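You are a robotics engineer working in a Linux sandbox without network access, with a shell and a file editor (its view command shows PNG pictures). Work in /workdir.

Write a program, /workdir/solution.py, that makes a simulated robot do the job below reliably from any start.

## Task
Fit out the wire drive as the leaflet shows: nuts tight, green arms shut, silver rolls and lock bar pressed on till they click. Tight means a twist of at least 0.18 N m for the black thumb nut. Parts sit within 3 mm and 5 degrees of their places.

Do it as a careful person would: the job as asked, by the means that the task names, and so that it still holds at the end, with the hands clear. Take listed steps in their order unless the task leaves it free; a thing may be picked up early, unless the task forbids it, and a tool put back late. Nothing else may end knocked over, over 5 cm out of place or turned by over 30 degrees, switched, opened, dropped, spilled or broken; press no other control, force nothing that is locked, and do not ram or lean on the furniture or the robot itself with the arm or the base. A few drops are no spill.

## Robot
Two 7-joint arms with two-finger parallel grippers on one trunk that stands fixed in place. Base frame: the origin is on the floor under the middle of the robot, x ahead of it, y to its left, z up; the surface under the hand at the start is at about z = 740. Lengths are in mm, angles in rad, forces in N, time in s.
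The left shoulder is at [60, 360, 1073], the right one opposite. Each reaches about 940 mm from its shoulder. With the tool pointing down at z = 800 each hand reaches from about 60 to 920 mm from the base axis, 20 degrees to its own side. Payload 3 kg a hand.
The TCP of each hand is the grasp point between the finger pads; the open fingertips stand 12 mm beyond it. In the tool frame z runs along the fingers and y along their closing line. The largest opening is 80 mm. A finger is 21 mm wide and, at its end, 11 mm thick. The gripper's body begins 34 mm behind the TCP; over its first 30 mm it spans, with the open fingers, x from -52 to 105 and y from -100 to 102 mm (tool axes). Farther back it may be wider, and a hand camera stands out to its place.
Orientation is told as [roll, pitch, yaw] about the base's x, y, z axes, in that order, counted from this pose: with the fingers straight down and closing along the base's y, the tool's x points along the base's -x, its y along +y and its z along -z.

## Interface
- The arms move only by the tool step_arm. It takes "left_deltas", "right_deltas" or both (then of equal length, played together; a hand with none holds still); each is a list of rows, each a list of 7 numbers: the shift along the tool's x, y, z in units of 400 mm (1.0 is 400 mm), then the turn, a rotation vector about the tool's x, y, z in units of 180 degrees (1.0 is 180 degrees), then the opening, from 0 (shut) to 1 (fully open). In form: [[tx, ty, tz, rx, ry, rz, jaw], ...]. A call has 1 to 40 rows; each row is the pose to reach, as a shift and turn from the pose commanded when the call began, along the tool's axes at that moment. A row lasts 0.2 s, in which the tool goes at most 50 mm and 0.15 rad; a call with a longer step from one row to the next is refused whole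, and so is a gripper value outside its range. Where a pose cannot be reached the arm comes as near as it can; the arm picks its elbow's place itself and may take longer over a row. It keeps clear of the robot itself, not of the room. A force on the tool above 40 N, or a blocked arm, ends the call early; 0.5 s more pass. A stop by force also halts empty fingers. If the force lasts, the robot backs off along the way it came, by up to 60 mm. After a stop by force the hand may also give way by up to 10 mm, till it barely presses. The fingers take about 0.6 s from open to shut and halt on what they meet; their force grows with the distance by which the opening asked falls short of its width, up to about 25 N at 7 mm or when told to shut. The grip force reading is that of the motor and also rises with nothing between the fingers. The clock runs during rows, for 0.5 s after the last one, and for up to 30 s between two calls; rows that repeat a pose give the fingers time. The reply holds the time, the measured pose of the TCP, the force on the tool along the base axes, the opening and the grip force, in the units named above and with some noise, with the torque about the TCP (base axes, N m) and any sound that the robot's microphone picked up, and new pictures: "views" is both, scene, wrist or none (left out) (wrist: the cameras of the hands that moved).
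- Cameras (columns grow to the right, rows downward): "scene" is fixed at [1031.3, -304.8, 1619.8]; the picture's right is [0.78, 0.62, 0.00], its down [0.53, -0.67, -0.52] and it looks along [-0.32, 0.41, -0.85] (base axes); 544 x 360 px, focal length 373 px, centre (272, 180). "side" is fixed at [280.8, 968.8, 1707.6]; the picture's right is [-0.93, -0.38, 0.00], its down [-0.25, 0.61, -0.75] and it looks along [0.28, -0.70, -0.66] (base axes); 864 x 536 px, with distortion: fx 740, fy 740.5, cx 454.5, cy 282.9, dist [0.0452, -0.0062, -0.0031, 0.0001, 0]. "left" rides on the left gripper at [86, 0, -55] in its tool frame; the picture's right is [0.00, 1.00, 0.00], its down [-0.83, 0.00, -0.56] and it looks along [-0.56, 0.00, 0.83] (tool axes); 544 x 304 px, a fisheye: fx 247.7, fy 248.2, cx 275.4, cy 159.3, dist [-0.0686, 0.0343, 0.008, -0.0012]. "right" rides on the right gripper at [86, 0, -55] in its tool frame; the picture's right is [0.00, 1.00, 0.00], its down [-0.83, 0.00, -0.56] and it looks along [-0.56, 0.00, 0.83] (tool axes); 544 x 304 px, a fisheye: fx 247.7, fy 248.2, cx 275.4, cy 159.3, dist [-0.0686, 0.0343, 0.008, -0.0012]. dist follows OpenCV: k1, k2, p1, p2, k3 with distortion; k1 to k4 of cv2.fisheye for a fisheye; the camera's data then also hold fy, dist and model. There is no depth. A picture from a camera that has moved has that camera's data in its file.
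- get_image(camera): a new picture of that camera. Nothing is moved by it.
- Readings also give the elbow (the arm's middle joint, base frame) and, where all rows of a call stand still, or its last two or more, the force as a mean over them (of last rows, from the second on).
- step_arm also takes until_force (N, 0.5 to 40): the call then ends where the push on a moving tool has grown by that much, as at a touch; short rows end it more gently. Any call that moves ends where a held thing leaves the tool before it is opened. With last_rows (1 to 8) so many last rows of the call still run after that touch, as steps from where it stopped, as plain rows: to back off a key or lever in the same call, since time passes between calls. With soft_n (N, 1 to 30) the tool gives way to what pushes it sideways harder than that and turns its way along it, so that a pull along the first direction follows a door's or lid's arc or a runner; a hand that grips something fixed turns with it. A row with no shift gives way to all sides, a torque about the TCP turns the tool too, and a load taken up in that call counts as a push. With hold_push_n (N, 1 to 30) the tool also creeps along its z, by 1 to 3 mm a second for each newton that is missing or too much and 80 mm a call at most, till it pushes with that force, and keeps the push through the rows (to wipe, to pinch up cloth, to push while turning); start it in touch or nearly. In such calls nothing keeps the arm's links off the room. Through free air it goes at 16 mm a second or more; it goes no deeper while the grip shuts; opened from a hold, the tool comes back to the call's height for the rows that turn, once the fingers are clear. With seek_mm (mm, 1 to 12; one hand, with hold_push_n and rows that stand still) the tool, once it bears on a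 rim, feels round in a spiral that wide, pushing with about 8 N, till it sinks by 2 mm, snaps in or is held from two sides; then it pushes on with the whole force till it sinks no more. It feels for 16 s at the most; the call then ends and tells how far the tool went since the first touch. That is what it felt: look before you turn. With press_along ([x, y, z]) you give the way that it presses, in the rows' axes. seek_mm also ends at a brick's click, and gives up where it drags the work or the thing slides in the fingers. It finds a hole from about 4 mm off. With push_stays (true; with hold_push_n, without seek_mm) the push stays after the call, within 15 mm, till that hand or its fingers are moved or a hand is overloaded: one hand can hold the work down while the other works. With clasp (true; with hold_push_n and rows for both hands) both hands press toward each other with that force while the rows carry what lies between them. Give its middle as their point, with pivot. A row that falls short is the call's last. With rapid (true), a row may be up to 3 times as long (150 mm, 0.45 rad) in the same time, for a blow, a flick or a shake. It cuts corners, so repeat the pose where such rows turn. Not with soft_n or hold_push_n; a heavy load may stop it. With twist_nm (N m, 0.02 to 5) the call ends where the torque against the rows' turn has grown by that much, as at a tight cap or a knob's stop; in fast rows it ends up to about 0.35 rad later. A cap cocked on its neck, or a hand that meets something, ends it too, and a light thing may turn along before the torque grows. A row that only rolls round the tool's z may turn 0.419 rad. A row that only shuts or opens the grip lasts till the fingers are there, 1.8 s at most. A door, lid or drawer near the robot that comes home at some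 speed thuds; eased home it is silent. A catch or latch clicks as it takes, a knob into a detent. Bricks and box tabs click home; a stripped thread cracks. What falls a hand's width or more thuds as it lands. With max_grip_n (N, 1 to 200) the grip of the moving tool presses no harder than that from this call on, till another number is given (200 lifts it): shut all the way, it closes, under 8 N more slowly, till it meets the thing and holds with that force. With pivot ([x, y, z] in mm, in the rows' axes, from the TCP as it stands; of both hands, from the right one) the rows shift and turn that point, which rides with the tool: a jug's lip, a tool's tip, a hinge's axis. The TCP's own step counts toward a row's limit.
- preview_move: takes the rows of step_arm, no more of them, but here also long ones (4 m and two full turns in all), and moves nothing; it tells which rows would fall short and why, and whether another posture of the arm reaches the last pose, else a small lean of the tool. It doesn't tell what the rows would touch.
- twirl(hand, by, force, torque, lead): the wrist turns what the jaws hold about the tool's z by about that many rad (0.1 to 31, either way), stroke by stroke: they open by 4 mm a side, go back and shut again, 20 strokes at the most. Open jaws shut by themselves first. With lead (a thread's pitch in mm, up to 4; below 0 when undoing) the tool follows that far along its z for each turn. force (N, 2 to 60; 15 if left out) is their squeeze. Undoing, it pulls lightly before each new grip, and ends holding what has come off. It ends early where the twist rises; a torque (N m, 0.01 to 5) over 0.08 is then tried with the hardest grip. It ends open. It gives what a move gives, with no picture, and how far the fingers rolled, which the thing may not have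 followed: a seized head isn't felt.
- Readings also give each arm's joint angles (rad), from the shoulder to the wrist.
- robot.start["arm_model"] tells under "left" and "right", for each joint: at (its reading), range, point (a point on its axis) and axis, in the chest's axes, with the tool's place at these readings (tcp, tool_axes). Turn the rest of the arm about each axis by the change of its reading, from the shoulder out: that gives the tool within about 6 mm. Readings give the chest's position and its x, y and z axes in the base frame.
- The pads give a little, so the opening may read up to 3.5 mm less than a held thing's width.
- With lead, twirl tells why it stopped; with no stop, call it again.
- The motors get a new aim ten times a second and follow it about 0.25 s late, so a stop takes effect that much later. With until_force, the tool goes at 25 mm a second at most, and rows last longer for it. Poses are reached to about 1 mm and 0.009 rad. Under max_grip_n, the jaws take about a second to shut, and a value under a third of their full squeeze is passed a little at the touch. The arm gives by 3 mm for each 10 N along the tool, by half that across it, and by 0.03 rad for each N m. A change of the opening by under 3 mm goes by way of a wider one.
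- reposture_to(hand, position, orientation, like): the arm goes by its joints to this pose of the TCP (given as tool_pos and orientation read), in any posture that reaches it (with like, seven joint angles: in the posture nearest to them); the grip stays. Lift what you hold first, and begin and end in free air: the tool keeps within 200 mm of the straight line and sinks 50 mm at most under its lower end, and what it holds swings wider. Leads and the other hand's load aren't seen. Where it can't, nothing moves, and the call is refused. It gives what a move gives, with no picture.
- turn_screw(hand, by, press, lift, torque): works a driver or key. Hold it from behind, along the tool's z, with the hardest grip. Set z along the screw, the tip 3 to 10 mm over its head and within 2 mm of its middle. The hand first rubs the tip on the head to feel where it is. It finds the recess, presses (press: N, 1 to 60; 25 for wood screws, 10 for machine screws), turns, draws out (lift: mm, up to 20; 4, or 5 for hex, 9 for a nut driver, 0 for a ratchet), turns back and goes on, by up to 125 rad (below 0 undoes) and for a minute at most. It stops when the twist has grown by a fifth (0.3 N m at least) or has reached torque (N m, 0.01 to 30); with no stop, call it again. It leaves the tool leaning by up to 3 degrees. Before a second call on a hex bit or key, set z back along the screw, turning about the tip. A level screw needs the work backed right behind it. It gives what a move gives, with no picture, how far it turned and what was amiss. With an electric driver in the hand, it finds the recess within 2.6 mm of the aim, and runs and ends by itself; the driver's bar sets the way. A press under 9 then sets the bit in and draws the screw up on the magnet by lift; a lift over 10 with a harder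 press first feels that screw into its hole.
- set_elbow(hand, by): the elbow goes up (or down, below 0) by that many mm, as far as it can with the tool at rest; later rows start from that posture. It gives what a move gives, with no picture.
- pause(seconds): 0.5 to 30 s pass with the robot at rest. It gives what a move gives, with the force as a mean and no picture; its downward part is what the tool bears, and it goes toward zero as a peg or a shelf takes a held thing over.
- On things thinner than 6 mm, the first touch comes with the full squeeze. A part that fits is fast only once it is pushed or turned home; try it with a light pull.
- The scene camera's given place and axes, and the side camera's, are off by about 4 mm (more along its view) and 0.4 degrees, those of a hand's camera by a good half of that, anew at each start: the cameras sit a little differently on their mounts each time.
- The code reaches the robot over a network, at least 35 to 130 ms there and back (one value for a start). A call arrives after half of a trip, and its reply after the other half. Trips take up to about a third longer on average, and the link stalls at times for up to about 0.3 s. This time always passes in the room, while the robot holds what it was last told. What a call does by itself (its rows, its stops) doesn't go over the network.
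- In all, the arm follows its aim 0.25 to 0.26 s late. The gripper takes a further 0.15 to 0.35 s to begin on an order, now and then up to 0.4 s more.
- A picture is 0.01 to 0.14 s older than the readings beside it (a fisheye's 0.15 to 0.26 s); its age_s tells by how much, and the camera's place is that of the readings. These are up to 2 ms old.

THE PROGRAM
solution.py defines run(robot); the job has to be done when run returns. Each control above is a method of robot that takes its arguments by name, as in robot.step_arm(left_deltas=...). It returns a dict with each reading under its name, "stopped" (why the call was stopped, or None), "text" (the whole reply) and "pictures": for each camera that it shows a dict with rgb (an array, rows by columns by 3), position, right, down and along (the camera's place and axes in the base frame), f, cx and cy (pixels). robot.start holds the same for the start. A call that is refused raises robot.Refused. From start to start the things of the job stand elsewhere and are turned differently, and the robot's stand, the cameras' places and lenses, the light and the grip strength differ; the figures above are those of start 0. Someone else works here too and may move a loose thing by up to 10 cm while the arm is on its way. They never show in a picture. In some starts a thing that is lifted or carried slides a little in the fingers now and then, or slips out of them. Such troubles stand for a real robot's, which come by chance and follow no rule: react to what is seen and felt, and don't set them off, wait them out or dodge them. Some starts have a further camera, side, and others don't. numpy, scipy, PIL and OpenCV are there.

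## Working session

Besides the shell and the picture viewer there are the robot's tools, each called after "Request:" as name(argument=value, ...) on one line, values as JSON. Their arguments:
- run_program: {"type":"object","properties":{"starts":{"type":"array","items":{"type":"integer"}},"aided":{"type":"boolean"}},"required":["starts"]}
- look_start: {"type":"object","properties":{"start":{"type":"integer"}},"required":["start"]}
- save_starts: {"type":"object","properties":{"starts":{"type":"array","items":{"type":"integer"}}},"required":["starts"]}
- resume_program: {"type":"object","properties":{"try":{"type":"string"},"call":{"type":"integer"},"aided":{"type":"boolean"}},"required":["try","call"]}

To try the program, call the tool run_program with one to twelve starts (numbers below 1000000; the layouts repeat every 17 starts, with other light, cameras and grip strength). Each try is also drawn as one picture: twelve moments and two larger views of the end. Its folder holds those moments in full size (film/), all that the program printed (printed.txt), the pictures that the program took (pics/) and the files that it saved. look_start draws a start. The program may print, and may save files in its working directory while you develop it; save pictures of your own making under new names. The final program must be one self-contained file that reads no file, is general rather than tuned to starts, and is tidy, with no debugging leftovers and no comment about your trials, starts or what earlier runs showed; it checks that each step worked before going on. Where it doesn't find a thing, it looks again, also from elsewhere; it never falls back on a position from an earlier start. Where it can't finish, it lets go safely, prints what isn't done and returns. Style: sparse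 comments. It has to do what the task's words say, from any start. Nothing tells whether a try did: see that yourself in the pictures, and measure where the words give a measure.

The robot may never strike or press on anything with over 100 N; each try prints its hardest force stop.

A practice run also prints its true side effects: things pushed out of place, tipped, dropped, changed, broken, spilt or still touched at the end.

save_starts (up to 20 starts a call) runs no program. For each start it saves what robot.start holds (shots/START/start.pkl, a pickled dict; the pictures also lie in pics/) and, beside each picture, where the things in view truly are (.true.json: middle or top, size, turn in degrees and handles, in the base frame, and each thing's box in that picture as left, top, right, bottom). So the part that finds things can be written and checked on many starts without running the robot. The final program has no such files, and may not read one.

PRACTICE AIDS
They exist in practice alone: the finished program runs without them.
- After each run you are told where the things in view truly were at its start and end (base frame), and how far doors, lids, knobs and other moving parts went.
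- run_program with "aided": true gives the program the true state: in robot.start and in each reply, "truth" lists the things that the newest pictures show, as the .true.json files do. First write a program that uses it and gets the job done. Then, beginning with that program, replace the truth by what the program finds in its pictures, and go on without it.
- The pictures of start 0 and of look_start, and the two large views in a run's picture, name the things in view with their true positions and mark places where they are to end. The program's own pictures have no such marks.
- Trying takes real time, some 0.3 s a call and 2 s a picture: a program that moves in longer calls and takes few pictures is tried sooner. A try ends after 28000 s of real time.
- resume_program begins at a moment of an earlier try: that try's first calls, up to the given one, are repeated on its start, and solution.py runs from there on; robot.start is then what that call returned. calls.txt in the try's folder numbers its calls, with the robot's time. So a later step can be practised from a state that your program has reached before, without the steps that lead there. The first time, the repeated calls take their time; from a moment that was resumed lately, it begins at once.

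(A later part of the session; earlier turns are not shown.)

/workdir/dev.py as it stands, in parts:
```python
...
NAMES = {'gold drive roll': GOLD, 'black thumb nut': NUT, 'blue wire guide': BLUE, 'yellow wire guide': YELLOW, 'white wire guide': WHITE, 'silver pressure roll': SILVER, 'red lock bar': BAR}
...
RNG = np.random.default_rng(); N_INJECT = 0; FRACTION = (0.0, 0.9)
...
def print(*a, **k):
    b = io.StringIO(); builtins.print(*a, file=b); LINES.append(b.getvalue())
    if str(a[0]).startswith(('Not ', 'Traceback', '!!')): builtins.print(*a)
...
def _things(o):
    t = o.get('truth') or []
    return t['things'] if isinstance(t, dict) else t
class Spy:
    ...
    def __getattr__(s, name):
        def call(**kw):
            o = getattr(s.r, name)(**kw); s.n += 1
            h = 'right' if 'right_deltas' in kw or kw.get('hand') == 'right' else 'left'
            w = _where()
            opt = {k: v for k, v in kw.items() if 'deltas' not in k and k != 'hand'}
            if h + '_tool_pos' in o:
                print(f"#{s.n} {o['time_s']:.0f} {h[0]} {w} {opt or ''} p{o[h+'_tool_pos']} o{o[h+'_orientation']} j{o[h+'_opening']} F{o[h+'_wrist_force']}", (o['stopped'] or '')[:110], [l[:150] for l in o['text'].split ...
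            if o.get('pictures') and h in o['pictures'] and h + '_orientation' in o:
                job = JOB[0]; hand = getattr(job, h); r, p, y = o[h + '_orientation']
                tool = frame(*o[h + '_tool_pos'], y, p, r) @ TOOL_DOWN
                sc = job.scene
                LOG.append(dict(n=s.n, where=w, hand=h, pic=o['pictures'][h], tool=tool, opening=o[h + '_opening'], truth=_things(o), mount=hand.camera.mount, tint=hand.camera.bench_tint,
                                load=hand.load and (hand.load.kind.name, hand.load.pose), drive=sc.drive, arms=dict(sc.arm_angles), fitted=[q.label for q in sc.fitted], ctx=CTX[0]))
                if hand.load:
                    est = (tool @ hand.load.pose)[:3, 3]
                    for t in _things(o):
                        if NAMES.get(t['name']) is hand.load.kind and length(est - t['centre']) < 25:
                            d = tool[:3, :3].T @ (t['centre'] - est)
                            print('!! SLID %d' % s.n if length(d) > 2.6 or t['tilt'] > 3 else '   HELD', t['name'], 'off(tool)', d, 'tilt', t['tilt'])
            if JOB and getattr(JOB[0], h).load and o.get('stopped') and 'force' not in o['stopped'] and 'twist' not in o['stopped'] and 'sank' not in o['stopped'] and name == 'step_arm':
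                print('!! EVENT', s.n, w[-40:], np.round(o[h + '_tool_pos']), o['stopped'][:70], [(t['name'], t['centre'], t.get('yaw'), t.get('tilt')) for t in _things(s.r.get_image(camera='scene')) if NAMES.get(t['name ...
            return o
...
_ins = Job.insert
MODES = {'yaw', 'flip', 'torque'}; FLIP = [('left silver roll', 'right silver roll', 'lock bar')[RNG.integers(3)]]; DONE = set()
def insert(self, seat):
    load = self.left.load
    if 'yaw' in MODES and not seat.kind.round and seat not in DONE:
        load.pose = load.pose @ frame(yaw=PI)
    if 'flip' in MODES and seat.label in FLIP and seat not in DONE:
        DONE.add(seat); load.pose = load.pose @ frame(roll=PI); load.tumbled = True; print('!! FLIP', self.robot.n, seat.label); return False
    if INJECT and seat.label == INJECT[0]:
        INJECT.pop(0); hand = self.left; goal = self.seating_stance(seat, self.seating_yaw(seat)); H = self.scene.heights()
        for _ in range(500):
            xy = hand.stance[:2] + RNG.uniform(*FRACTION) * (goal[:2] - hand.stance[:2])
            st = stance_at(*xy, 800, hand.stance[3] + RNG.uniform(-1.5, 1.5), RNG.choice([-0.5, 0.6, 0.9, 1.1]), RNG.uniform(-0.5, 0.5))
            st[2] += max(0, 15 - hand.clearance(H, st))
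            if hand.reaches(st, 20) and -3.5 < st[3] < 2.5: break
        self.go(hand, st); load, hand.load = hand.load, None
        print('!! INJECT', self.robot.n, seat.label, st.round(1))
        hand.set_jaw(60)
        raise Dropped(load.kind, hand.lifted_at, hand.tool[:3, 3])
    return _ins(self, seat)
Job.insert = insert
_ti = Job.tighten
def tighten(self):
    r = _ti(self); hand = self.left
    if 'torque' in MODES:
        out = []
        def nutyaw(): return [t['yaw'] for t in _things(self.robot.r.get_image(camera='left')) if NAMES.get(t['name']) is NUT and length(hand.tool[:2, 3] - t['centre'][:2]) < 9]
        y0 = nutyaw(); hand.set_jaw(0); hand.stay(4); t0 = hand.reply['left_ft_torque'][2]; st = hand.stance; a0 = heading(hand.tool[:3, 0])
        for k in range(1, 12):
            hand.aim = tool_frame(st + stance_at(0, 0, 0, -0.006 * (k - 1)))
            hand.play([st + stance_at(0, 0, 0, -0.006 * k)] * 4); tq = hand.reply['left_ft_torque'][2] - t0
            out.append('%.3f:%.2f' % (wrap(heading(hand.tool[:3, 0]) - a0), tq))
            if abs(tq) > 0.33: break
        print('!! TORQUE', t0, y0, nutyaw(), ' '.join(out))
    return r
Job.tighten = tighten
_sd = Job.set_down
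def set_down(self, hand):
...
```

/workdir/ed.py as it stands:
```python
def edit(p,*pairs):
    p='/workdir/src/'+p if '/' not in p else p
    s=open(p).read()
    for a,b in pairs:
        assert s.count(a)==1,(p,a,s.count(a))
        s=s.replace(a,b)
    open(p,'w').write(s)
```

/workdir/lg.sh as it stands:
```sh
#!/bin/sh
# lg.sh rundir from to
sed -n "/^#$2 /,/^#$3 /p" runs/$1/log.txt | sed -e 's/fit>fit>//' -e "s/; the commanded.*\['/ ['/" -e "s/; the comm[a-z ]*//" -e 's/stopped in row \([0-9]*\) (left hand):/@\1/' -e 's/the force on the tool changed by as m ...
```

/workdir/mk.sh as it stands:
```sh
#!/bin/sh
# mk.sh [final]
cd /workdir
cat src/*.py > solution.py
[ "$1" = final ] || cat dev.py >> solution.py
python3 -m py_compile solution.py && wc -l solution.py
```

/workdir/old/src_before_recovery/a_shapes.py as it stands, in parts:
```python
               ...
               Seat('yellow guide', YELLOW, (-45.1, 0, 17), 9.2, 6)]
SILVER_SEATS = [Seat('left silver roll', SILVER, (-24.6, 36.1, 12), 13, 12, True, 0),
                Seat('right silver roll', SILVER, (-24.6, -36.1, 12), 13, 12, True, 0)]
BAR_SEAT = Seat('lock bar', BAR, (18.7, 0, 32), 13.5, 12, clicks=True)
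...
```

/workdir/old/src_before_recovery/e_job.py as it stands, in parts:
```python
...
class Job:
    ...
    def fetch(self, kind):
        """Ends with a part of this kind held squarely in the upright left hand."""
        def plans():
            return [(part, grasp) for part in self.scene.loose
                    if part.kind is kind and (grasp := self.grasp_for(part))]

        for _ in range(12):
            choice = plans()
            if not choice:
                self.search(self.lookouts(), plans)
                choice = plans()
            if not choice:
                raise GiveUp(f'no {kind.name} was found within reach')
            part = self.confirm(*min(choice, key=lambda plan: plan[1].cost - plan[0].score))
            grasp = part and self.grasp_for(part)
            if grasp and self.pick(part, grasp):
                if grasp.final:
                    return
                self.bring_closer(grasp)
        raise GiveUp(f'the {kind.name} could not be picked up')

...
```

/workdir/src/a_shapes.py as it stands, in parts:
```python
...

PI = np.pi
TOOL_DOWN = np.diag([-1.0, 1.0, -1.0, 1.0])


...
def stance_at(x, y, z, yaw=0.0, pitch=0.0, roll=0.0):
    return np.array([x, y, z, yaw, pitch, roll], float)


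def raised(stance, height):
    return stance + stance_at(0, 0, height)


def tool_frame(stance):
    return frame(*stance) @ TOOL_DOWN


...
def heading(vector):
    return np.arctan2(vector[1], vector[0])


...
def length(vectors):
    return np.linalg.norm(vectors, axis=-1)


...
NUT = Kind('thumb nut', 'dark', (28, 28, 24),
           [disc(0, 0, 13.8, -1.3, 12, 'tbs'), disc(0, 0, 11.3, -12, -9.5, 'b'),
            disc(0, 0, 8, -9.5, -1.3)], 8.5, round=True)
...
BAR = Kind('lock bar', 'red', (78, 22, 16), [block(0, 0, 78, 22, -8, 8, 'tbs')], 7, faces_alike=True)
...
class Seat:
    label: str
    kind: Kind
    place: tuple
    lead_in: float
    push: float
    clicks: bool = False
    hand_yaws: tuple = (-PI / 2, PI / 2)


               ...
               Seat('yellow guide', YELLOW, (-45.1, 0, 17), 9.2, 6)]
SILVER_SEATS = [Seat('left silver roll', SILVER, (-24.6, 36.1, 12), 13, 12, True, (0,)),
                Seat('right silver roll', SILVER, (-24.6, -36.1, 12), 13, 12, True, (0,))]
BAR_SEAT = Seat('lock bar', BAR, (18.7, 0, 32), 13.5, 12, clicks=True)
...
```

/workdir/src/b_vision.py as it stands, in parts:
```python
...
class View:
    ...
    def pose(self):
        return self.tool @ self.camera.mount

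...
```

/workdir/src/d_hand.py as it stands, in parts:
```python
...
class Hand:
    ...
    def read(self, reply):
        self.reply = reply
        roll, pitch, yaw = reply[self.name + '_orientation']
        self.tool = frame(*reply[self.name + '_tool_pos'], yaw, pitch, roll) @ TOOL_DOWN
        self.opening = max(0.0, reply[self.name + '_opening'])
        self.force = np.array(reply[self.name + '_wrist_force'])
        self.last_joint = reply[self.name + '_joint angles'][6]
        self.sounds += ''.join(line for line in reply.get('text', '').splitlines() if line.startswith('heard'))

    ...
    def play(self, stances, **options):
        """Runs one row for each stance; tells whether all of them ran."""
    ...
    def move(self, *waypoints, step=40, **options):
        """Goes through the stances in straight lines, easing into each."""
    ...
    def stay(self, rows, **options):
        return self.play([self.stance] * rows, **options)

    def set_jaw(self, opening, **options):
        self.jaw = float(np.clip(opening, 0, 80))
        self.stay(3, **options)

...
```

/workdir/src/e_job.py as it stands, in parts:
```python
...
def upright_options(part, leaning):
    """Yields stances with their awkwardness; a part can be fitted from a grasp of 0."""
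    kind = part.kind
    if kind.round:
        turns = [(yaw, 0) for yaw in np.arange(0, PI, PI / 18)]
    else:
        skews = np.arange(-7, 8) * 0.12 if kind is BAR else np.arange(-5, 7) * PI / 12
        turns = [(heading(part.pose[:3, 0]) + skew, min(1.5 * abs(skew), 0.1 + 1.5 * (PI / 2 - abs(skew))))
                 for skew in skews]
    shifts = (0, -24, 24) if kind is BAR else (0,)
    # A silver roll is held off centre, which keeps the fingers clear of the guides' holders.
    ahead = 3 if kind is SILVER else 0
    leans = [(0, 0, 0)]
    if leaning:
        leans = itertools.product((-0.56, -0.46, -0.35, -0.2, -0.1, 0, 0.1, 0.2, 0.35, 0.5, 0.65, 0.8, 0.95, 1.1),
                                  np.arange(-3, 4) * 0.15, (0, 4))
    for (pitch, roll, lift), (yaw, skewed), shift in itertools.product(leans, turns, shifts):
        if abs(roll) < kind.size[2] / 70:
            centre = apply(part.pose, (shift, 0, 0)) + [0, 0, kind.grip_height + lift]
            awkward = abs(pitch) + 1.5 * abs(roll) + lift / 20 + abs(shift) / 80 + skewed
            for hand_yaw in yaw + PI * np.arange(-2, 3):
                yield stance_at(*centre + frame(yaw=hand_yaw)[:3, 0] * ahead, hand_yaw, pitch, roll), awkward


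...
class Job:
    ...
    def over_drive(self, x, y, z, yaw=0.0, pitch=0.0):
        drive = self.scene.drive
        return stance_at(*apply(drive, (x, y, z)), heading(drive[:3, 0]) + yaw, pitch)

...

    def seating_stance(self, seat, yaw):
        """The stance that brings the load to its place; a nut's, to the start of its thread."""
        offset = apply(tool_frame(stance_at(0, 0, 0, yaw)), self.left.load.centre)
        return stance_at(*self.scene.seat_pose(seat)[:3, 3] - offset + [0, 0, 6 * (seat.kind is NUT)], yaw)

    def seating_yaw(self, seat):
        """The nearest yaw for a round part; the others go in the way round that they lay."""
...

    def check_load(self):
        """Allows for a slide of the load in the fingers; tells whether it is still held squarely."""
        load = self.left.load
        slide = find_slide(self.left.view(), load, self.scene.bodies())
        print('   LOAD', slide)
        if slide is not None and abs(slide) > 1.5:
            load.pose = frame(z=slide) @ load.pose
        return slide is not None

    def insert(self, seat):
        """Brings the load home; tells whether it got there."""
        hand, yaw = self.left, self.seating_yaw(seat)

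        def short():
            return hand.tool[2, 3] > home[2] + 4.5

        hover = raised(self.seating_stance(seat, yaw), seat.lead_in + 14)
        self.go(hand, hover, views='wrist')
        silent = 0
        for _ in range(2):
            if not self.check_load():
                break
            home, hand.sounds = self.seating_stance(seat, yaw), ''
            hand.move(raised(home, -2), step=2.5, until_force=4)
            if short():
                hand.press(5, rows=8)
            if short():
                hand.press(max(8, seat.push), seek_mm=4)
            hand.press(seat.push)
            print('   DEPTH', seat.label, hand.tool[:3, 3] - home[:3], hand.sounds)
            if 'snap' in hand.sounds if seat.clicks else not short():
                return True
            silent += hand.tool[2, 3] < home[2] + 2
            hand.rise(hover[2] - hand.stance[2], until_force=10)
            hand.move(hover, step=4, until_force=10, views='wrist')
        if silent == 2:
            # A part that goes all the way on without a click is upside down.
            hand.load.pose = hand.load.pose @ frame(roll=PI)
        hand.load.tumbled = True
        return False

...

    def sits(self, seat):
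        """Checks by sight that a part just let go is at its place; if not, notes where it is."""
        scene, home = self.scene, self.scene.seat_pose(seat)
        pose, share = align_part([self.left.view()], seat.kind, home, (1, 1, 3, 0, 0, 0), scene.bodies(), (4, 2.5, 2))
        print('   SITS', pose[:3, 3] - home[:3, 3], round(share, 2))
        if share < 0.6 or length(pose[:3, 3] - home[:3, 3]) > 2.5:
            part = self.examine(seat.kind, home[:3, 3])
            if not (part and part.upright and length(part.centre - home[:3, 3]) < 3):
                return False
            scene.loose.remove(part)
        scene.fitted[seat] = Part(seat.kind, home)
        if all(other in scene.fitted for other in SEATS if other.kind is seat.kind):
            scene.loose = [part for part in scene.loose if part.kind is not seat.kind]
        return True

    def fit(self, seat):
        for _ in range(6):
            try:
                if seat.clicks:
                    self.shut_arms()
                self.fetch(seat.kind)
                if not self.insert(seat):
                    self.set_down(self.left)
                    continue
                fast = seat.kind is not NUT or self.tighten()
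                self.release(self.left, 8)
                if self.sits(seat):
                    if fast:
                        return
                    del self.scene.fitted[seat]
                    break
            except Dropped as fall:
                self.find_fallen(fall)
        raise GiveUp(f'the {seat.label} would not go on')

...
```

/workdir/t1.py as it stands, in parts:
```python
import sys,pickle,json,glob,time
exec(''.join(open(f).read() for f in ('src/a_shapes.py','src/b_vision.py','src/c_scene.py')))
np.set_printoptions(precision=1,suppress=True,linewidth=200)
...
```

```bash
cd /workdir; python3 - <<'EOF'
from ed import edit
s=open('src/e_job.py').read()
a=s.index("    def seating_stance(self, seat, yaw):");b=s.index("    def check_load(self):")
s=s[:a]+'''    def seating_stance(self, seat):
        """The stance that brings the load to its place; a nut's, to the start of its thread."""
        stance = self.over_drive(*seat.place, seat.hand_yaw)
        stance[:3] -= tool_frame(stance)[:3, :3] @ self.left.load.centre
        return raised(stance, 6 * (seat.kind is NUT))

'''+s[b:]
a=s.index("    def tighten(self):");b=s.index("    def sits(self, seat):")
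s=s[:a]+'''    def tighten(self, seat):
        """Spins the nut down, then turns it with the hardest grip; tells whether it holds the twist."""
        hand, hand.load = self.left, None
        start = raised(self.over_drive(*seat.place, 1.0), NUT.grip_height + 1)
        for _ in range(8):
            hand.read(self.robot.twirl(hand=hand.name, by=31, force=15, torque=0.15, lead=1.0))
            hand.aim, hand.jaw = hand.tool, min(80.0, hand.opening)
            if not hand.reply['stopped']:
                hand.move(stance_at(*hand.stance[:4]))
            elif hand.move(start, until_force=10) and self.turn_hard() >= TIGHT:
                return True
        return False

    def turn_hard(self, limit=0.45):
        """Turns on until the pads slip; returns the greatest twist felt."""
        hand, twist = self.left, 0.0
        hand.set_jaw(0)
        hand.stay(3)
        for _ in range(5):
            hand.play([hand.stance + stance_at(0, 0, 0, -0.05 * k) for k in range(1, 11)], twist_nm=limit)
            if 'twist' in (hand.reply['stopped'] or ''):
                return limit
            twist = max(twist, hand.torque[2])
        return twist

'''+s[b:]
open('src/e_job.py','w').write(s)
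edit('e_job.py',
("        hand, yaw = self.left, self.seating_yaw(seat)\n","        hand = self.left\n"),
("hover = raised(self.seating_stance(seat, yaw),","hover = raised(self.seating_stance(seat),"),
("home, hand.sounds = self.seating_stance(seat, yaw), ''","home, hand.sounds = self.seating_stance(seat), ''"),
("or self.tighten()","or self.tighten(seat)"),
("""        if silent == 2:
            # A part that""","""        if silent == 2 and seat.kind is BAR:
            # A bar that"""),
("""        for _ in range(6):
            try:""","""        for _ in range(12):
            try:"""),
("""        turns = [(yaw, 0) for yaw in np.arange(0, PI, PI / 18)]
""","""        turns = [(yaw, 0) for yaw in np.arange(-PI, PI, PI / 18)]
"""),
("""        turns = [(heading(part.pose[:3, 0]) + skew, min(1.5 * abs(skew), 0.1 + 1.5 * (PI / 2 - abs(skew))))
                 for skew in skews]
""","""        turns = [(heading(-part.pose[:3, 0]) + skew + PI * reverse,
                  min(1.5 * abs(skew), 0.1 + 1.5 * (PI / 2 - abs(skew))) + 0.01 * reverse)
                 for skew in skews for reverse in (0, 1)]
"""),
("for hand_yaw in yaw + PI * np.arange(-2, 3):","for hand_yaw in yaw + 2 * PI * np.arange(-1, 2):"))
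edit('a_shapes.py',("    hand_yaws: tuple = (-PI / 2, PI / 2)\n","    hand_yaw: float = -PI / 2\n"),
("(-24.6, 36.1, 12), 13, 12, True, (0,))","(-24.6, 36.1, 12), 13, 12, True, 0)"),
("(-24.6, -36.1, 12), 13, 12, True, (0,))","(-24.6, -36.1, 12), 13, 12, True, 0)"),
("PI = np.pi\n","PI = np.pi\nTIGHT = 0.18\n"))
edit('d_hand.py',("        self.last_joint =","        self.torque = np.array(reply[self.name + '_ft_torque'])\n        self.last_joint ="))
s=open('dev.py').read()
a=s.index("_ti = Job.tighten");b=s.index("_sd = Job.set_down")
s=s[:a]+"""_th = Job.turn_hard
def turn_hard(self):
    hand = self.left
    def nutyaw(): return [t['yaw'] for t in _things(self.robot.r.get_image(camera='left')) if NAMES.get(t['name']) is NUT and length(hand.tool[:2, 3] - t['centre'][:2]) < 9] if 'torque' in MODES else ''
    y0 = nutyaw(); r = _th(self)
    print('!! TWIST', r, 'grip', hand.reply['left_gripper_force'], y0, nutyaw(), hand.sounds if 'crack' in hand.sounds else ''); return r
Job.turn_hard = turn_hard
"""+s[b:]
s=s.replace("self.seating_stance(seat, self.seating_yaw(seat))","self.seating_stance(seat)")
s=s.replace("MODES = {'yaw', 'flip', 'torque'}; FLIP = [('left silver roll', 'right silver roll', 'lock bar')[RNG.integers(3)]]","MODES = {'flip', 'torque'}; FLIP = ['lock bar']")
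s=s.replace("            if 'twist' in","            if 'twist' in")
s=s.replace("""F{o[h+'_wrist_force']}",""","""F{o[h+'_wrist_force']}" + (f" T{o[h+'_ft_torque'][2]}" if 'turn_hard' in w else ''),""")
open('dev.py','w').write(s)
EOF
./mk.sh
```

```text
1800 solution.py
```

Request:
run_program(starts=[217,218,221,228], aided=true)

```text
start 217: the program ran to its end; ended at 1949 s after 437 calls; force stops 0; side effects: none; picture: runs/033_start217/film.png
truly, at the start (base frame, mm): gold drive roll middle [634.0, 219.0, 746.0], turned -76.0 degrees; gold drive roll middle [583.0, 350.0, 746.0], turned -95.0 degrees; blue wire guide middle [775.0, 308.0, 757.0], turned -124.0 degrees; yellow wire guide middle [939.0, 241.0, 757.0], turned -98.0 degrees; white wire guide middle [806.0, 202.0, 757.0], turned -76.0 degrees; black thumb nut middle [753.0, 255.0, 752.0], turned -75.0 degrees; silver pressure roll middle [639.0, -141.0, 746.0], turned -104.0 degrees; black thumb nut middle [812.0, 377.0, 752.0], turned -80.0 degrees; silver pressure roll middle [601.0, -245.0, 746.0], turned -115.0 degrees; red lock bar middle [782.0, -169.0, 748.0], turned -123.0 degrees; right pressure arm middle [789.0, -12.0, 787.0], turned to 45.0 degrees (shut 0.0, open 45.0)
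truly, at the end (base frame, mm): gold drive roll middle [694.0, 86.0, 792.0], turned -115.0 degrees; gold drive roll middle [694.0, 14.0, 792.0], turned -135.0 degrees; blue wire guide middle [715.0, 128.0, 797.0], turned -90.0 degrees; yellow wire guide middle [715.0, 50.0, 797.0], turned -90.0 degrees; white wire guide middle [715.0, -28.0, 797.0], turned -90.0 degrees; black thumb nut middle [694.0, 86.0, 810.0], turned -136.0 degrees; silver pressure roll middle [736.0, 86.0, 792.0], turned -44.0 degrees; black thumb nut middle [694.0, 14.0, 810.0], turned 35.0 degrees; silver pressure roll middle [735.0, 14.0, 792.0], turned -65.0 degrees; red lock bar middle [779.0, 50.0, 812.0], turned 90.0 degrees
truly, parts that move: right pressure arm turns from 0 (shut) to 45 (open) degrees: 45 at the start, -0 to 45 on the way, -0 at the end; left pressure arm turns from 0 (shut) to 45 (open) degrees: 45 at the start, -0 to 45 on the way, 0.3 at the end
!! EVENT 30 fit>fit>insert>insert>go>travel>move [600. 298. 834.] stopped in row 8 (left hand): the held thing left the tool; the comman [('gold drive roll', [694.0, 86.0, 792.0], -115.0, 0), ('gold drive roll', [586.0, 353.0, 746.0], -95.0, 0)]
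!! EX 39 gold 586 352 745 t0 s0.94 e1 t0
!! EX 45 gold 586 352 745 t0 s0.88 e1 t0
!! TWIST 0.31 grip 20.1 [-119.0] [-136.0] 
!! EVENT 87 fit>fit>insert>insert>go>travel>move [788. 300. 853.] stopped in row 9 (left hand): the held thing left the tool; the comman [('black thumb nut', [694.0, 86.0, 810.0], -136.0, 0), ('black thumb nut', [862.0, 384.0, 752.0], -85.0, 180)]
!! EX 113 thumb 862 384 751 t180 s0.85 e0 t180
!! EX 119 thumb 862 384 751 t180 s0.87 e0 t180
!! EX 131 thumb 861 384 751 t180 s0.86 e0 t180
!! SET 140 l thumb 704 417 t90
!! EX 146 thumb 697 415 753 t90 s0.83 e0 t90
!! SET 154 l thumb 704 399 t0
!! EX 160 thumb 705 399 751 t0 s0.88 e0 t0
!! TWIST 0.23 grip 20.0 [43.0] [35.0] 
!! FLIP 293 lock bar
!! SET 297 l lock 655 315 t180
!! EX 310 lock 654 316 747 t0 s0.90 e0 t0
!! EVENT 315 t>fetch>set_down>set_down>go>travel>move [656. 328. 827.] stopped in row 20 (left hand): the arm was blocked (forearm on somethi [('red lock bar', [650.0, 335.0, 796.0], -42.0, 89)]
!! EVENT 316 fit>fit>fetch>set_down>set_down>move [658. 327. 826.] stopped in row 6 (left hand): the arm was blocked (forearm on somethin [('red lock bar', [654.0, 334.0, 795.0], -20.0, 89)]
!! SET 318 l lock 653 334 t90
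!! EX 324 lock 654 333 778 t90 s0.81 e0 t90
!! SET 332 l lock 646 374 t0
!! EX 338 lock 647 374 747 t0 s0.91 e1 t180
!! SLID 344 red lock bar off(tool) [ 0.5 -0.4 -0.4] tilt 180
!! SLID 349 red lock bar off(tool) [-0.4  0.2  0. ] tilt 180
!! SLID 354 red lock bar off(tool) [ 0.2 -0.1 -0.1] tilt 180
!! SET 358 l lock 699 315 t180
!! EX 365 lock 699 315 747 t0 s0.83 e1 t180
!! EVENT 371 fit>fit>fetch>set_down>set_down>move [686. 330. 824.] stopped in row 5 (left hand): the arm was blocked (forearm on somethin [('red lock bar', [683.0, 339.0, 794.0], 15.0, 90)]
!! SET 373 l lock 682 339 t90
!! EX 379 lock 683 339 778 t90 s0.87 e0 t90
!! SET 387 l lock 684 376 t0
!! EX 393 lock 684 375 747 t0 s0.89 e0 t0
!! EVENT 398 fit>fit>insert>insert>go>travel>move [711. 285. 843.] stopped in row 13 (left hand): the held thing left the tool; the comma [('red lock bar', [696.0, 335.0, 748.0], 67.0, 0)]
!! EX 407 lock 696 334 747 t0 s0.91 e1 t0
!! EX 415 lock 696 334 747 t0 s0.89 e1 t0
cpu 538 wall 1542 pics 188

start 218: the program ran to its end; ended at 509 s after 125 calls; force stops 0; side effects: none; picture: runs/033_start218/film.png
truly, at the start (base frame, mm): gold drive roll middle [649.0, 187.0, 746.0], turned -111.0 degrees; gold drive roll middle [705.0, 348.0, 746.0], turned -67.0 degrees; blue wire guide middle [827.0, 383.0, 757.0], turned -90.0 degrees; yellow wire guide middle [847.0, 204.0, 757.0], turned -62.0 degrees; white wire guide middle [828.0, 263.0, 757.0], turned -51.0 degrees; black thumb nut middle [760.0, 267.0, 752.0], turned -99.0 degrees; silver pressure roll middle [608.0, -69.0, 746.0], turned -103.0 degrees; black thumb nut middle [683.0, 260.0, 752.0], turned -92.0 degrees; silver pressure roll middle [727.0, -188.0, 746.0], turned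 -85.0 degrees; red lock bar middle [793.0, -132.0, 748.0], turned -106.0 degrees; right pressure arm middle [789.0, -12.0, 787.0], turned to 45.0 degrees (shut 0.0, open 45.0); left pressure arm middle [789.0, 112.0, 787.0], turned to 45.0 degrees (shut 0.0, open 45.0)
truly, at the end (base frame, mm): gold drive roll middle [695.0, 14.0, 792.0], turned -151.0 degrees; gold drive roll middle [695.0, 86.0, 792.0], turned -107.0 degrees; blue wire guide middle [827.0, 383.0, 757.0], turned -90.0 degrees; yellow wire guide middle [847.0, 204.0, 757.0], turned -62.0 degrees; white wire guide middle [828.0, 263.0, 757.0], turned -51.0 degrees; black thumb nut middle [760.0, 267.0, 752.0], turned -99.0 degrees; silver pressure roll middle [608.0, -69.0, 746.0], turned -103.0 degrees; black thumb nut middle [694.0, 86.0, 810.0], turned -160.0 degrees; silver pressure roll middle [727.0, -188.0, 746.0], turned -85.0 degrees; red lock bar middle [793.0, -132.0, 748.0], turned -106.0 degrees
truly, parts that move: right pressure arm turns from 0 (shut) to 45 (open) degrees: 45 at the start, 45 to 45 on the way, 45 at the end; left pressure arm turns from 0 (shut) to 45 (open) degrees: 45 at the start, 45 to 45 on the way, 45 at the end
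!! TWIST 0.0 grip 36.0 [-143.0] [-158.0] 
!! TWIST 0.0 grip 36.0 [-157.0] [-159.0] 
!! TWIST 0.0 grip 35.1 [-159.0] [-159.0] 
!! TWIST 0.0 grip 35.4 [-159.0] [-160.0] 
!! TWIST 0.0 grip 36.1 [-160.0] [-160.0] 
!! TWIST 0.0 grip 35.8 [-160.0] [-160.0] 
Not done: left thumb nut, right thumb nut, blue guide, white guide, yellow guide, left silver roll, right silver roll, lock bar, arms shut; the left thumb nut would not go on
cpu 45 wall 362 pics 26

start 221: the program ran to its end; ended at 1618 s after 370 calls; force stops 0; side effects: none; picture: runs/033_start221/film.png
truly, at the start (base frame, mm): gold drive roll middle [670.0, 233.0, 746.0], turned -106.0 degrees; gold drive roll middle [651.0, 325.0, 746.0], turned -126.0 degrees; blue wire guide middle [817.0, 384.0, 757.0], turned -59.0 degrees; yellow wire guide middle [809.0, 328.0, 757.0], turned -64.0 degrees; white wire guide middle [745.0, 261.0, 757.0], turned -56.0 degrees; black thumb nut middle [633.0, 138.0, 752.0], turned -82.0 degrees; silver pressure roll middle [604.0, -101.0, 746.0], turned -110.0 degrees; black thumb nut middle [898.0, 238.0, 752.0], turned -95.0 degrees; silver pressure roll middle [640.0, -203.0, 746.0], turned -99.0 degrees; red lock bar middle [821.0, -116.0, 748.0], turned -112.0 degrees; right pressure arm middle [789.0, -12.0, 787.0], turned to 45.0 degrees (shut 0.0, open 45.0); left pressure arm middle [789.0, 112.0, 787.0], turned to 45.0 degrees (shut 0.0, open 45.0); leaflet middle [1028.0, -37.0, 873.0], turned -88.0 degrees
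truly, at the end (base frame, mm): gold drive roll middle [695.0, 14.0, 792.0], turned -149.0 degrees; gold drive roll middle [695.0, 86.0, 792.0], turned -166.0 degrees; blue wire guide middle [715.0, 128.0, 797.0], turned -90.0 degrees; yellow wire guide middle [715.0, 50.0, 797.0], turned -90.0 degrees; white wire guide middle [715.0, -28.0, 797.0], turned -90.0 degrees; black thumb nut middle [695.0, 86.0, 810.0], turned -149.0 degrees; silver pressure roll middle [736.0, 86.0, 792.0], turned -100.0 degrees; black thumb nut middle [694.0, 14.0, 810.0], turned 103.0 degrees; silver pressure roll middle [735.0, 14.0, 792.0], turned -39.0 degrees; red lock bar middle [779.0, 50.0, 812.0], turned -90.0 degrees
truly, parts that move: right pressure arm turns from 0 (shut) to 45 (open) degrees: 45 at the start, -0 to 45 on the way, -0 at the end; left pressure arm turns from 0 (shut) to 45 (open) degrees: 45 at the start, -0 to 45 on the way, 0.3 at the end
!! EX 27 gold 671 267 860 t53 s0.33 ?
!! TWIST 0.0 grip 37.2 [-135.0] [-146.0] 
!! TWIST 0.44 grip 36.6 [-146.0] [-149.0] 
!! TWIST 0.13 grip 36.7 [124.0] [107.0] 
!! TWIST 0.01 grip 36.9 [107.0] [106.0] 
!! TWIST 0.0 grip 36.9 [106.0] [105.0] 
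!! TWIST 0.24 grip 36.0 [105.0] [103.0] 
!! FLIP 240 lock bar
!! SET 244 l lock 671 313 t180
!! EX 251 lock 671 313 748 t0 s0.96 e1 t0
!! SET 260 l lock 663 321 t90
!! EX 266 lock 663 321 779 t90 s0.93 e0 t90
!! SET 278 r lock 669 317 t0
!! EX 286 lock 669 315 748 t0 s0.97 e1 t180
!! SLID 292 red lock bar off(tool) [-0.1 -0.1 -0.2] tilt 180
!! SLID 297 red lock bar off(tool) [ 0.3 -0.4  0.4] tilt 180
!! SLID 302 red lock bar off(tool) [-0.4 -0.1  0.1] tilt 179
!! SET 306 l lock 698 314 t180
!! EX 313 lock 699 314 748 t0 s0.94 e0 t180
!! SET 321 l lock 664 322 t90
!! EX 327 lock 663 321 779 t90 s0.87 e0 t90
!! SET 338 r lock 668 315 t0
!! EX 346 lock 668 316 748 t0 s0.98 e0 t0
cpu 377 wall 1282 pics 124

start 228: the program ran to its end; ended at 1618 s after 357 calls; force stops 0; side effects: none; picture: runs/033_start228/film.png
truly, at the start (base frame, mm): gold drive roll middle [678.0, 222.0, 746.0], turned -71.0 degrees; gold drive roll middle [589.0, 282.0, 746.0], turned -71.0 degrees; blue wire guide middle [719.0, 400.0, 757.0], turned -76.0 degrees; yellow wire guide middle [822.0, 298.0, 757.0], turned -117.0 degrees; white wire guide middle [747.0, 248.0, 757.0], turned -83.0 degrees; black thumb nut middle [799.0, 230.0, 752.0], turned -90.0 degrees; silver pressure roll middle [597.0, -152.0, 746.0], turned -60.0 degrees; black thumb nut middle [792.0, 364.0, 752.0], turned -122.0 degrees; silver pressure roll middle [687.0, -237.0, 746.0], turned -85.0 degrees; red lock bar middle [907.0, -193.0, 748.0], turned -118.0 degrees; right pressure arm middle [789.0, -12.0, 787.0], turned to 45.0 degrees (shut 0.0, open 45.0); left pressure arm middle [789.0, 112.0, 787.0], turned to 45.0 degrees (shut 0.0, open 45.0)
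truly, at the end (base frame, mm): gold drive roll middle [695.0, 14.0, 792.0], turned -101.0 degrees; gold drive roll middle [694.0, 86.0, 792.0], turned -111.0 degrees; blue wire guide middle [715.0, 128.0, 797.0], turned -90.0 degrees; yellow wire guide middle [715.0, 50.0, 797.0], turned -90.0 degrees; white wire guide middle [715.0, -28.0, 797.0], turned -90.0 degrees; black thumb nut middle [694.0, 86.0, 810.0], turned -155.0 degrees; silver pressure roll middle [736.0, 86.0, 792.0], turned -10.0 degrees; black thumb nut middle [694.0, 14.0, 810.0], turned 166.0 degrees; silver pressure roll middle [735.0, 14.0, 792.0], turned -35.0 degrees; red lock bar middle [779.0, 50.0, 812.0], turned -90.0 degrees
truly, parts that move: right pressure arm turns from 0 (shut) to 45 (open) degrees: 45 at the start, -0 to 45 on the way, -0 at the end; left pressure arm turns from 0 (shut) to 45 (open) degrees: 45 at the start, -0 to 45 on the way, 0.2 at the end
!! EVENT 40 fit>fit>insert>insert>go>travel>move [781. 203. 843.] stopped in row 8 (left hand): the held thing left the tool; the comman [('black thumb nut', [800.0, 231.0, 752.0], -84.0, 0), ('black thumb nut', [792.0, 364.0, 752.0], -122.0, 0)]
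!! EX 55 thumb 800 230 752 t0 s0.80 e0 t0
!! EX 61 thumb 800 230 752 t0 s0.82 e0 t0
!! SLID 66 black thumb nut off(tool) [-0.4  0.4  4.6] tilt 1
!! TWIST 0.0 grip 39.9 [-136.0] [-150.0] 
!! TWIST 0.0 grip 39.9 [-150.0] [-151.0] 
!! TWIST 0.47 grip 40.0 [-151.0] [-155.0] 
!! TWIST 0.45 grip 40.5 [-166.0] [166.0] 
!! EVENT 188 t>fetch>set_down>set_down>go>travel>move [ 609. -164.  769.] stopped in row 6 (right hand): the held thing left the tool; the comma [('silver pressure roll', [736.0, 86.0, 792.0], -10.0, 0), ('silver pressure roll', [630.0, -190.0, 746.0], -86.0, 0)]
!! EX 197 silver 629 -190 746 t0 s0.82 e1 t0
!! EX 206 silver 629 -190 746 t0 s0.76 e0 t0
!! FLIP 240 lock bar
!! SET 244 l lock 669 316 t180
!! EX 251 lock 670 315 748 t0 s0.91 e1 t0
!! SET 259 l lock 665 352 t90
!! EX 265 lock 665 352 779 t90 s0.88 e0 t90
!! SET 273 l lock 650 391 t0
!! EX 279 lock 649 390 748 t180 s0.90 ?
!! SLID 285 red lock bar off(tool) [-0.   0.5  0.2] tilt 180
!! SLID 290 red lock bar off(tool) [-0.2 -0.2  0.7] tilt 180
!! SLID 295 red lock bar off(tool) [-0.2 -0.2 -0.2] tilt 180
!! SET 299 l lock 701 313 t180
!! EX 306 lock 700 314 748 t0 s0.84 e1 t180
!! SET 314 l lock 680 339 t90
!! EX 320 lock 680 339 779 t90 s0.90 e1 t90
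!! SET 328 l lock 670 375 t0
!! EX 334 lock 670 375 748 t0 s0.89 e1 t0
cpu 430 wall 1300 pics 138
```

```bash
cd /workdir; grep -h "turn_hard>\?[ {]\|turn_hard {" runs/033_start218/log.txt | head -10 | cut -c1-260; grep -h "turn_hard {" runs/033_start217/log.txt | sed 's/.*o\[/o[/' | cut -c1-200;  grep -h "turn_hard {" runs/033_start228/log.txt | sed 's/.*o\[/o[/' | cut -c1-200; ./lg.sh 033_start217 314 318 330;  ./lg.sh 033_start217 370 372 330; grep -h "set_down>move" runs/03[3]_*/log.txt runs/02[89]_*/log.txt | sed 's/.*} p/p/' | awk '{gsub(/[\[\],o]/,""); if ($5>0.6||$5<-0.6) print $1,$2,$3,$5,$6}' | tr '\n' ';'
```

```text
#60 342 l fit>fit>tighten>turn_hard>turn_hard {'twist_nm': 0.45} p[694.9, 86.4, 819.6] o[0.0, 0.002, 0.67] j26.8 F[2.3, -1.2, 0.1] T-0.3 stopped in row 8 (left hand): the torque grew by the amount asked; the commanded pose is now the measured one 
#61 344 l fit>fit>tighten>turn_hard>turn_hard {'twist_nm': 0.45} p[694.8, 86.3, 819.6] o[0.0, 0.002, 0.632] j26.8 F[-1.0, 2.7, 1.8] T-0.21 stopped in row 3 (left hand): the torque grew by the amount asked; the commanded pose is now the measured one 
#62 345 l fit>fit>tighten>turn_hard>turn_hard {'twist_nm': 0.45} p[695.0, 86.4, 819.5] o[0.0, 0.001, 0.598] j26.8 F[-0.7, 1.1, 0.0] T-0.19 stopped in row 3 (left hand): the torque grew by the amount asked; the commanded pose is now the measured one 
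#63 346 l fit>fit>tighten>turn_hard>turn_hard {'twist_nm': 0.45} p[695.2, 86.3, 819.7] o[0.0, 0.002, 0.573] j26.8 F[1.9, -0.2, -0.8] T-0.22 stopped in row 3 (left hand): the torque grew by the amount asked; the commanded pose is now the measured one 
#64 347 l fit>fit>tighten>turn_hard>turn_hard {'twist_nm': 0.45} p[695.3, 86.4, 819.7] o[0.0, 0.002, 0.55] j26.8 F[2.0, -0.3, 0.9] T-0.28 stopped in row 3 (left hand): the torque grew by the amount asked; the commanded pose is now the measured one 
#69 404 l fit>fit>tighten>turn_hard>turn_hard {'twist_nm': 0.45} p[694.8, 86.5, 820.3] o[0.0, 0.002, 0.918] j26.6 F[-1.6, 1.1, 1.1] T-0.27 stopped in row 3 (left hand): the torque grew by the amount asked; the commanded pose is now the measured one 
#70 405 l fit>fit>tighten>turn_hard>turn_hard {'twist_nm': 0.45} p[694.7, 86.4, 820.3] o[0.0, 0.002, 0.895] j26.6 F[-2.3, 0.9, 1.0] T-0.12 stopped in row 3 (left hand): the torque grew by the amount asked; the commanded pose is now the measured one 
#71 406 l fit>fit>tighten>turn_hard>turn_hard {'twist_nm': 0.45} p[694.8, 86.4, 820.3] o[0.0, 0.002, 0.878] j26.6 F[-2.0, 0.6, 2.2] T-0.06 stopped in row 2 (left hand): the torque grew by the amount asked; the commanded pose is now the measured one 
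#72 407 l fit>fit>tighten>turn_hard>turn_hard {'twist_nm': 0.45} p[694.6, 86.3, 820.2] o[0.0, 0.002, 0.862] j26.5 F[0.9, -1.0, 0.3] T-0.11 stopped in row 2 (left hand): the torque grew by the amount asked; the commanded pose is now the measured one 
#73 408 l fit>fit>tighten>turn_hard>turn_hard {'twist_nm': 0.45} p[694.6, 86.2, 820.2] o[0.0, 0.002, 0.834] j26.5 F[-1.2, 0.4, 0.5] T-0.02 stopped in row 3 (left hand): the torque grew by the amount asked; the commanded pose is now the measured one 
o[0.0, 0.002, 0.513] j26.9 F[0.9, -0.3, -1.0] T0.28  
o[0.0, 0.0, 0.002] j27.1 F[-0.9, 0.5, 0.6] T0.1  
o[0.0, 0.0, -0.503] j26.9 F[0.4, -2.0, -0.9] T0.15  
o[0.0, 0.0, -0.993] j26.8 F[-2.6, -2.5, 0.1] T0.18  
o[0.0, 0.004, -1.494] j27.1 F[-1.7, -1.0, -0.1] T0.31  
o[0.0, 0.002, 0.506] j27.0 F[-2.1, -0.6, 1.7] T0.09  
o[0.0, -0.001, 0.017] j27.0 F[-1.6, -0.4, -0.2] T0.23  
o[0.0, -0.003, -0.49] j26.9 F[-0.1, 0.3, 0.6] T0.2  
o[0.0, 0.0, -0.988] j27.2 F[-0.6, -0.5, 3.5] T0.13  
o[0.0, 0.003, -1.487] j27.0 F[-0.4, 0.3, 1.0] T0.15  
o[0.0, 0.003, 0.778] j26.7 F[2.2, -1.2, 0.4] T-0.32 stopped in row 6 (left hand): the torque grew by the amount asked; the commanded pose is now the measured one 
o[0.0, 0.003, 0.763] j26.7 F[2.8, -1.9, 0.0] T-0.34 stopped in row 2 (left hand): the torque grew by the amount asked; the commanded pose is now the measured one 
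o[0.0, 0.004, 0.744] j26.7 F[0.1, 1.1, -0.3] T-0.28 stopped in row 2 (left hand): the torque grew by the amount asked; the commanded pose is now the measured one 
o[0.0, 0.001, 0.721] j26.7 F[-1.5, 1.0, 1.6] T-0.28 stopped in row 3 (left hand): the torque grew by the amount asked; the commanded pose is now the measured one 
o[0.0, 0.003, 0.705] j26.7 F[-1.4, 0.9, 0.2] T-0.25 stopped in row 3 (left hand): the torque grew by the amount asked; the commanded pose is now the measured one 
o[0.0, 0.0, 0.674] j26.8 F[-0.7, 0.6, 2.0] T-0.1 stopped in row 8 (left hand): the torque grew by the amount asked; the commanded pose is now the measured one 
o[0.0, 0.0, 0.66] j26.8 F[-0.8, 0.6, 0.9] T-0.08 stopped in row 2 (left hand): the torque grew by the amount asked; the commanded pose is now the measured one 
o[0.0, 0.0, 0.648] j26.8 F[0.3, 0.0, 0.6] T-0.04 stopped in row 2 (left hand): the torque grew by the amount asked; the commanded pose is now the measured one 
o[0.0, -0.002, 0.635] j26.8 F[-0.7, 1.0, 1.1] T-0.08 stopped in row 2 (left hand): the torque grew by the amount asked; the commanded pose is now the measured one 
o[0.0, -0.002, 0.626] j26.8 F[-0.2, -0.1, -0.3] T-0.09 stopped in row 2 (left hand): the torque grew by the amount asked; the commanded pose is now the measured one 
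o[0.0, -0.002, 0.517] j27.0 F[1.0, -1.4, 0.1] T0.37  
o[0.0, -0.003, 0.014] j26.6 F[0.7, 1.1, -0.1] T0.33  
o[0.0, -0.004, -0.485] j26.5 F[-1.0, -1.8, -0.4] T0.34  
o[0.0, -0.002, -0.979] j26.5 F[-0.2, -0.6, 0.5] T0.47  
o[0.0, -0.002, -1.485] j26.6 F[1.6, -0.5, 0.4] T0.42  
o[0.0, -0.004, 0.512] j26.5 F[-0.8, -2.2, -0.5] T0.23  
o[0.0, -0.007, 0.012] j26.6 F[0.4, -0.1, -0.2] T0.45  
o[0.0, -0.004, -0.484] j26.5 F[-0.9, -2.0, 0.8] T0.37  
o[0.0, -0.003, -0.986] j26.8 F[-2.3, 0.8, 1.6] T0.24  
o[0.0, -0.004, -1.318] j26.6 F[-0.2, -0.3, -0.5] T-0.15 stopped in row 8 (left hand): the torque grew by the amount asked; the commanded pose is now the measured one 
#314 1426 l fetch>pick>rise>move {until_force: 10} p[637.0, 340.7, 771.6] o[-0.003, -0.401, -0.934] j21.5 F[-0.3, -0.3, -0.2]  
#315 1461 l fetch>set_down>set_down>go  p[655.8, 327.8, 826.8] o[0.014, 1.152, -0.92] j21.5 F[0.4, -0.4, -0.3] @20 the arm was blocked (forearm on something outside) [the left forearm leant on something, up to 42 N, hardest press of base, trunk or arm so far: 42 N]
!! EVENT 315 t>fetch>set_down>set_down>go [656. 328. 827.] @20 the arm was blocked (forearm on somethi [(red lock bar, [650.0, 335.0, 796.0], -42.0, 89)]
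#316 1463 l fetch>set_down>set_down>move {until_force: 3} p[658.3, 326.8, 825.7] o[0.04, 1.149, -0.895] j21.5 F[0.3, -0.1, -0.2] @6 the arm was blocked (forearm on something outside) [the left forearm leant on something, up to 48 N, hardest press of base, trunk or arm so far: 47 N]
!! EVENT 316 fetch>set_down>set_down>move [658. 327. 826.] @6 the arm was blocked (forearm on somethin [(red lock bar, [654.0, 334.0, 795.0], -20.0, 89)]
#317 1465 l fetch>set_down>set_down>release>set_jaw>stay  p[658.1, 327.0, 825.2] o[0.04, 1.145, -0.897] j31.6 F[-0.4, 0.7, -0.2]  [the left forearm leant on something, up to 8 N, hardest press of base, trunk or arm so far: 47 N]
#318 1467 l fetch>set_down>set_down>release>rise>move {views: wrist} p[656.9, 328.0, 864.6] o[0.04, 1.147, -0.898] j31.6 F[-0.7, 0.6, 0.2]  [the left forearm leant on something, up to 6 N, hardest press of base, trunk or arm so far: 47 N]
#370 1733 l fetch>set_down>set_down>go  p[685.0, 330.2, 825.0] o[0.009, 1.171, -1.157] j21.5 F[-0.4, 0.2, -0.3]  [the left forearm leant on something, up to 13 N, hardest press of base, trunk or arm so far: 47 N]
#371 1735 l fetch>set_down>set_down>move {until_force: 3} p[686.1, 330.1, 823.7] o[0.024, 1.166, -1.143] j21.5 F[-0.2, 0.6, 0.5] @5 the arm was blocked (forearm on something outside) [the left forearm leant on something, up to 47 N, hardest press of base, trunk or arm so far: 47 N]
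!! EVENT 371 fetch>set_down>set_down>move [686. 330. 824.] @5 the arm was blocked (forearm on somethin [(red lock bar, [683.0, 339.0, 794.0], 15.0, 90)]
#372 1737 l fetch>set_down>set_down>release>set_jaw>stay  p[686.4, 330.0, 823.9] o[0.026, 1.166, -1.142] j31.7 F[-0.1, 0.2, 0.4]  [the left forearm leant on something, up to 36 N, hardest press of base, trunk or arm so far: 47 N]
p700.3 420.8 761.2 -0.621 -0.763;p699.8 404.7 763.0 -0.648 -0.871;p820.0 270.4 774.0 1.103 2.08;p658.3 326.8 825.7 1.149 -0.895;!! EVENT 316 658. 327.;p654.1 344.3 760.0 0.876 -1.333;p686.1 330.1 823.7 1.166 -1.143;!! EVENT 371 686. 330.;p684.9 345.6 759.6 0.852 -1.567;p670.4 330.0 809.1 1.178 0.848;p641.1 300.5 759.3 0.852 -2.611;p670.5 329.1 809.1 1.176 0.829;p640.6 300.7 760.0 0.876 -2.643;p670.5 344.5 809.8 1.177 -0.993;p655.3 360.2 758.3 0.873 -1.405;p684.8 329.7 809.0 1.174 -1.192;p670.3 344.1 759.9 0.875 -1.569;p670.4 329.3 766.9 0.953 -1.426;p685.4 270.1 783.5 1.171 0.861;p670.5 314.8 765.5 0.974 -0.899;p595.1 -0.5 808.2 1.176 2.286;p610.6 -120.1 759.9 0.848 -1.683;p790.4 360.2 765.3 0.97 1.737;p669.5 525.3 763.0 -0.646 -0.902;p670.6 510.8 767.1 -0.65 -1.423;p670.2 315.0 760.9 0.897 -2.08;p670.2 314.4 761.0 0.895 -2.438;p670.3 314.9 761.0 0.902 -2.095;
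```

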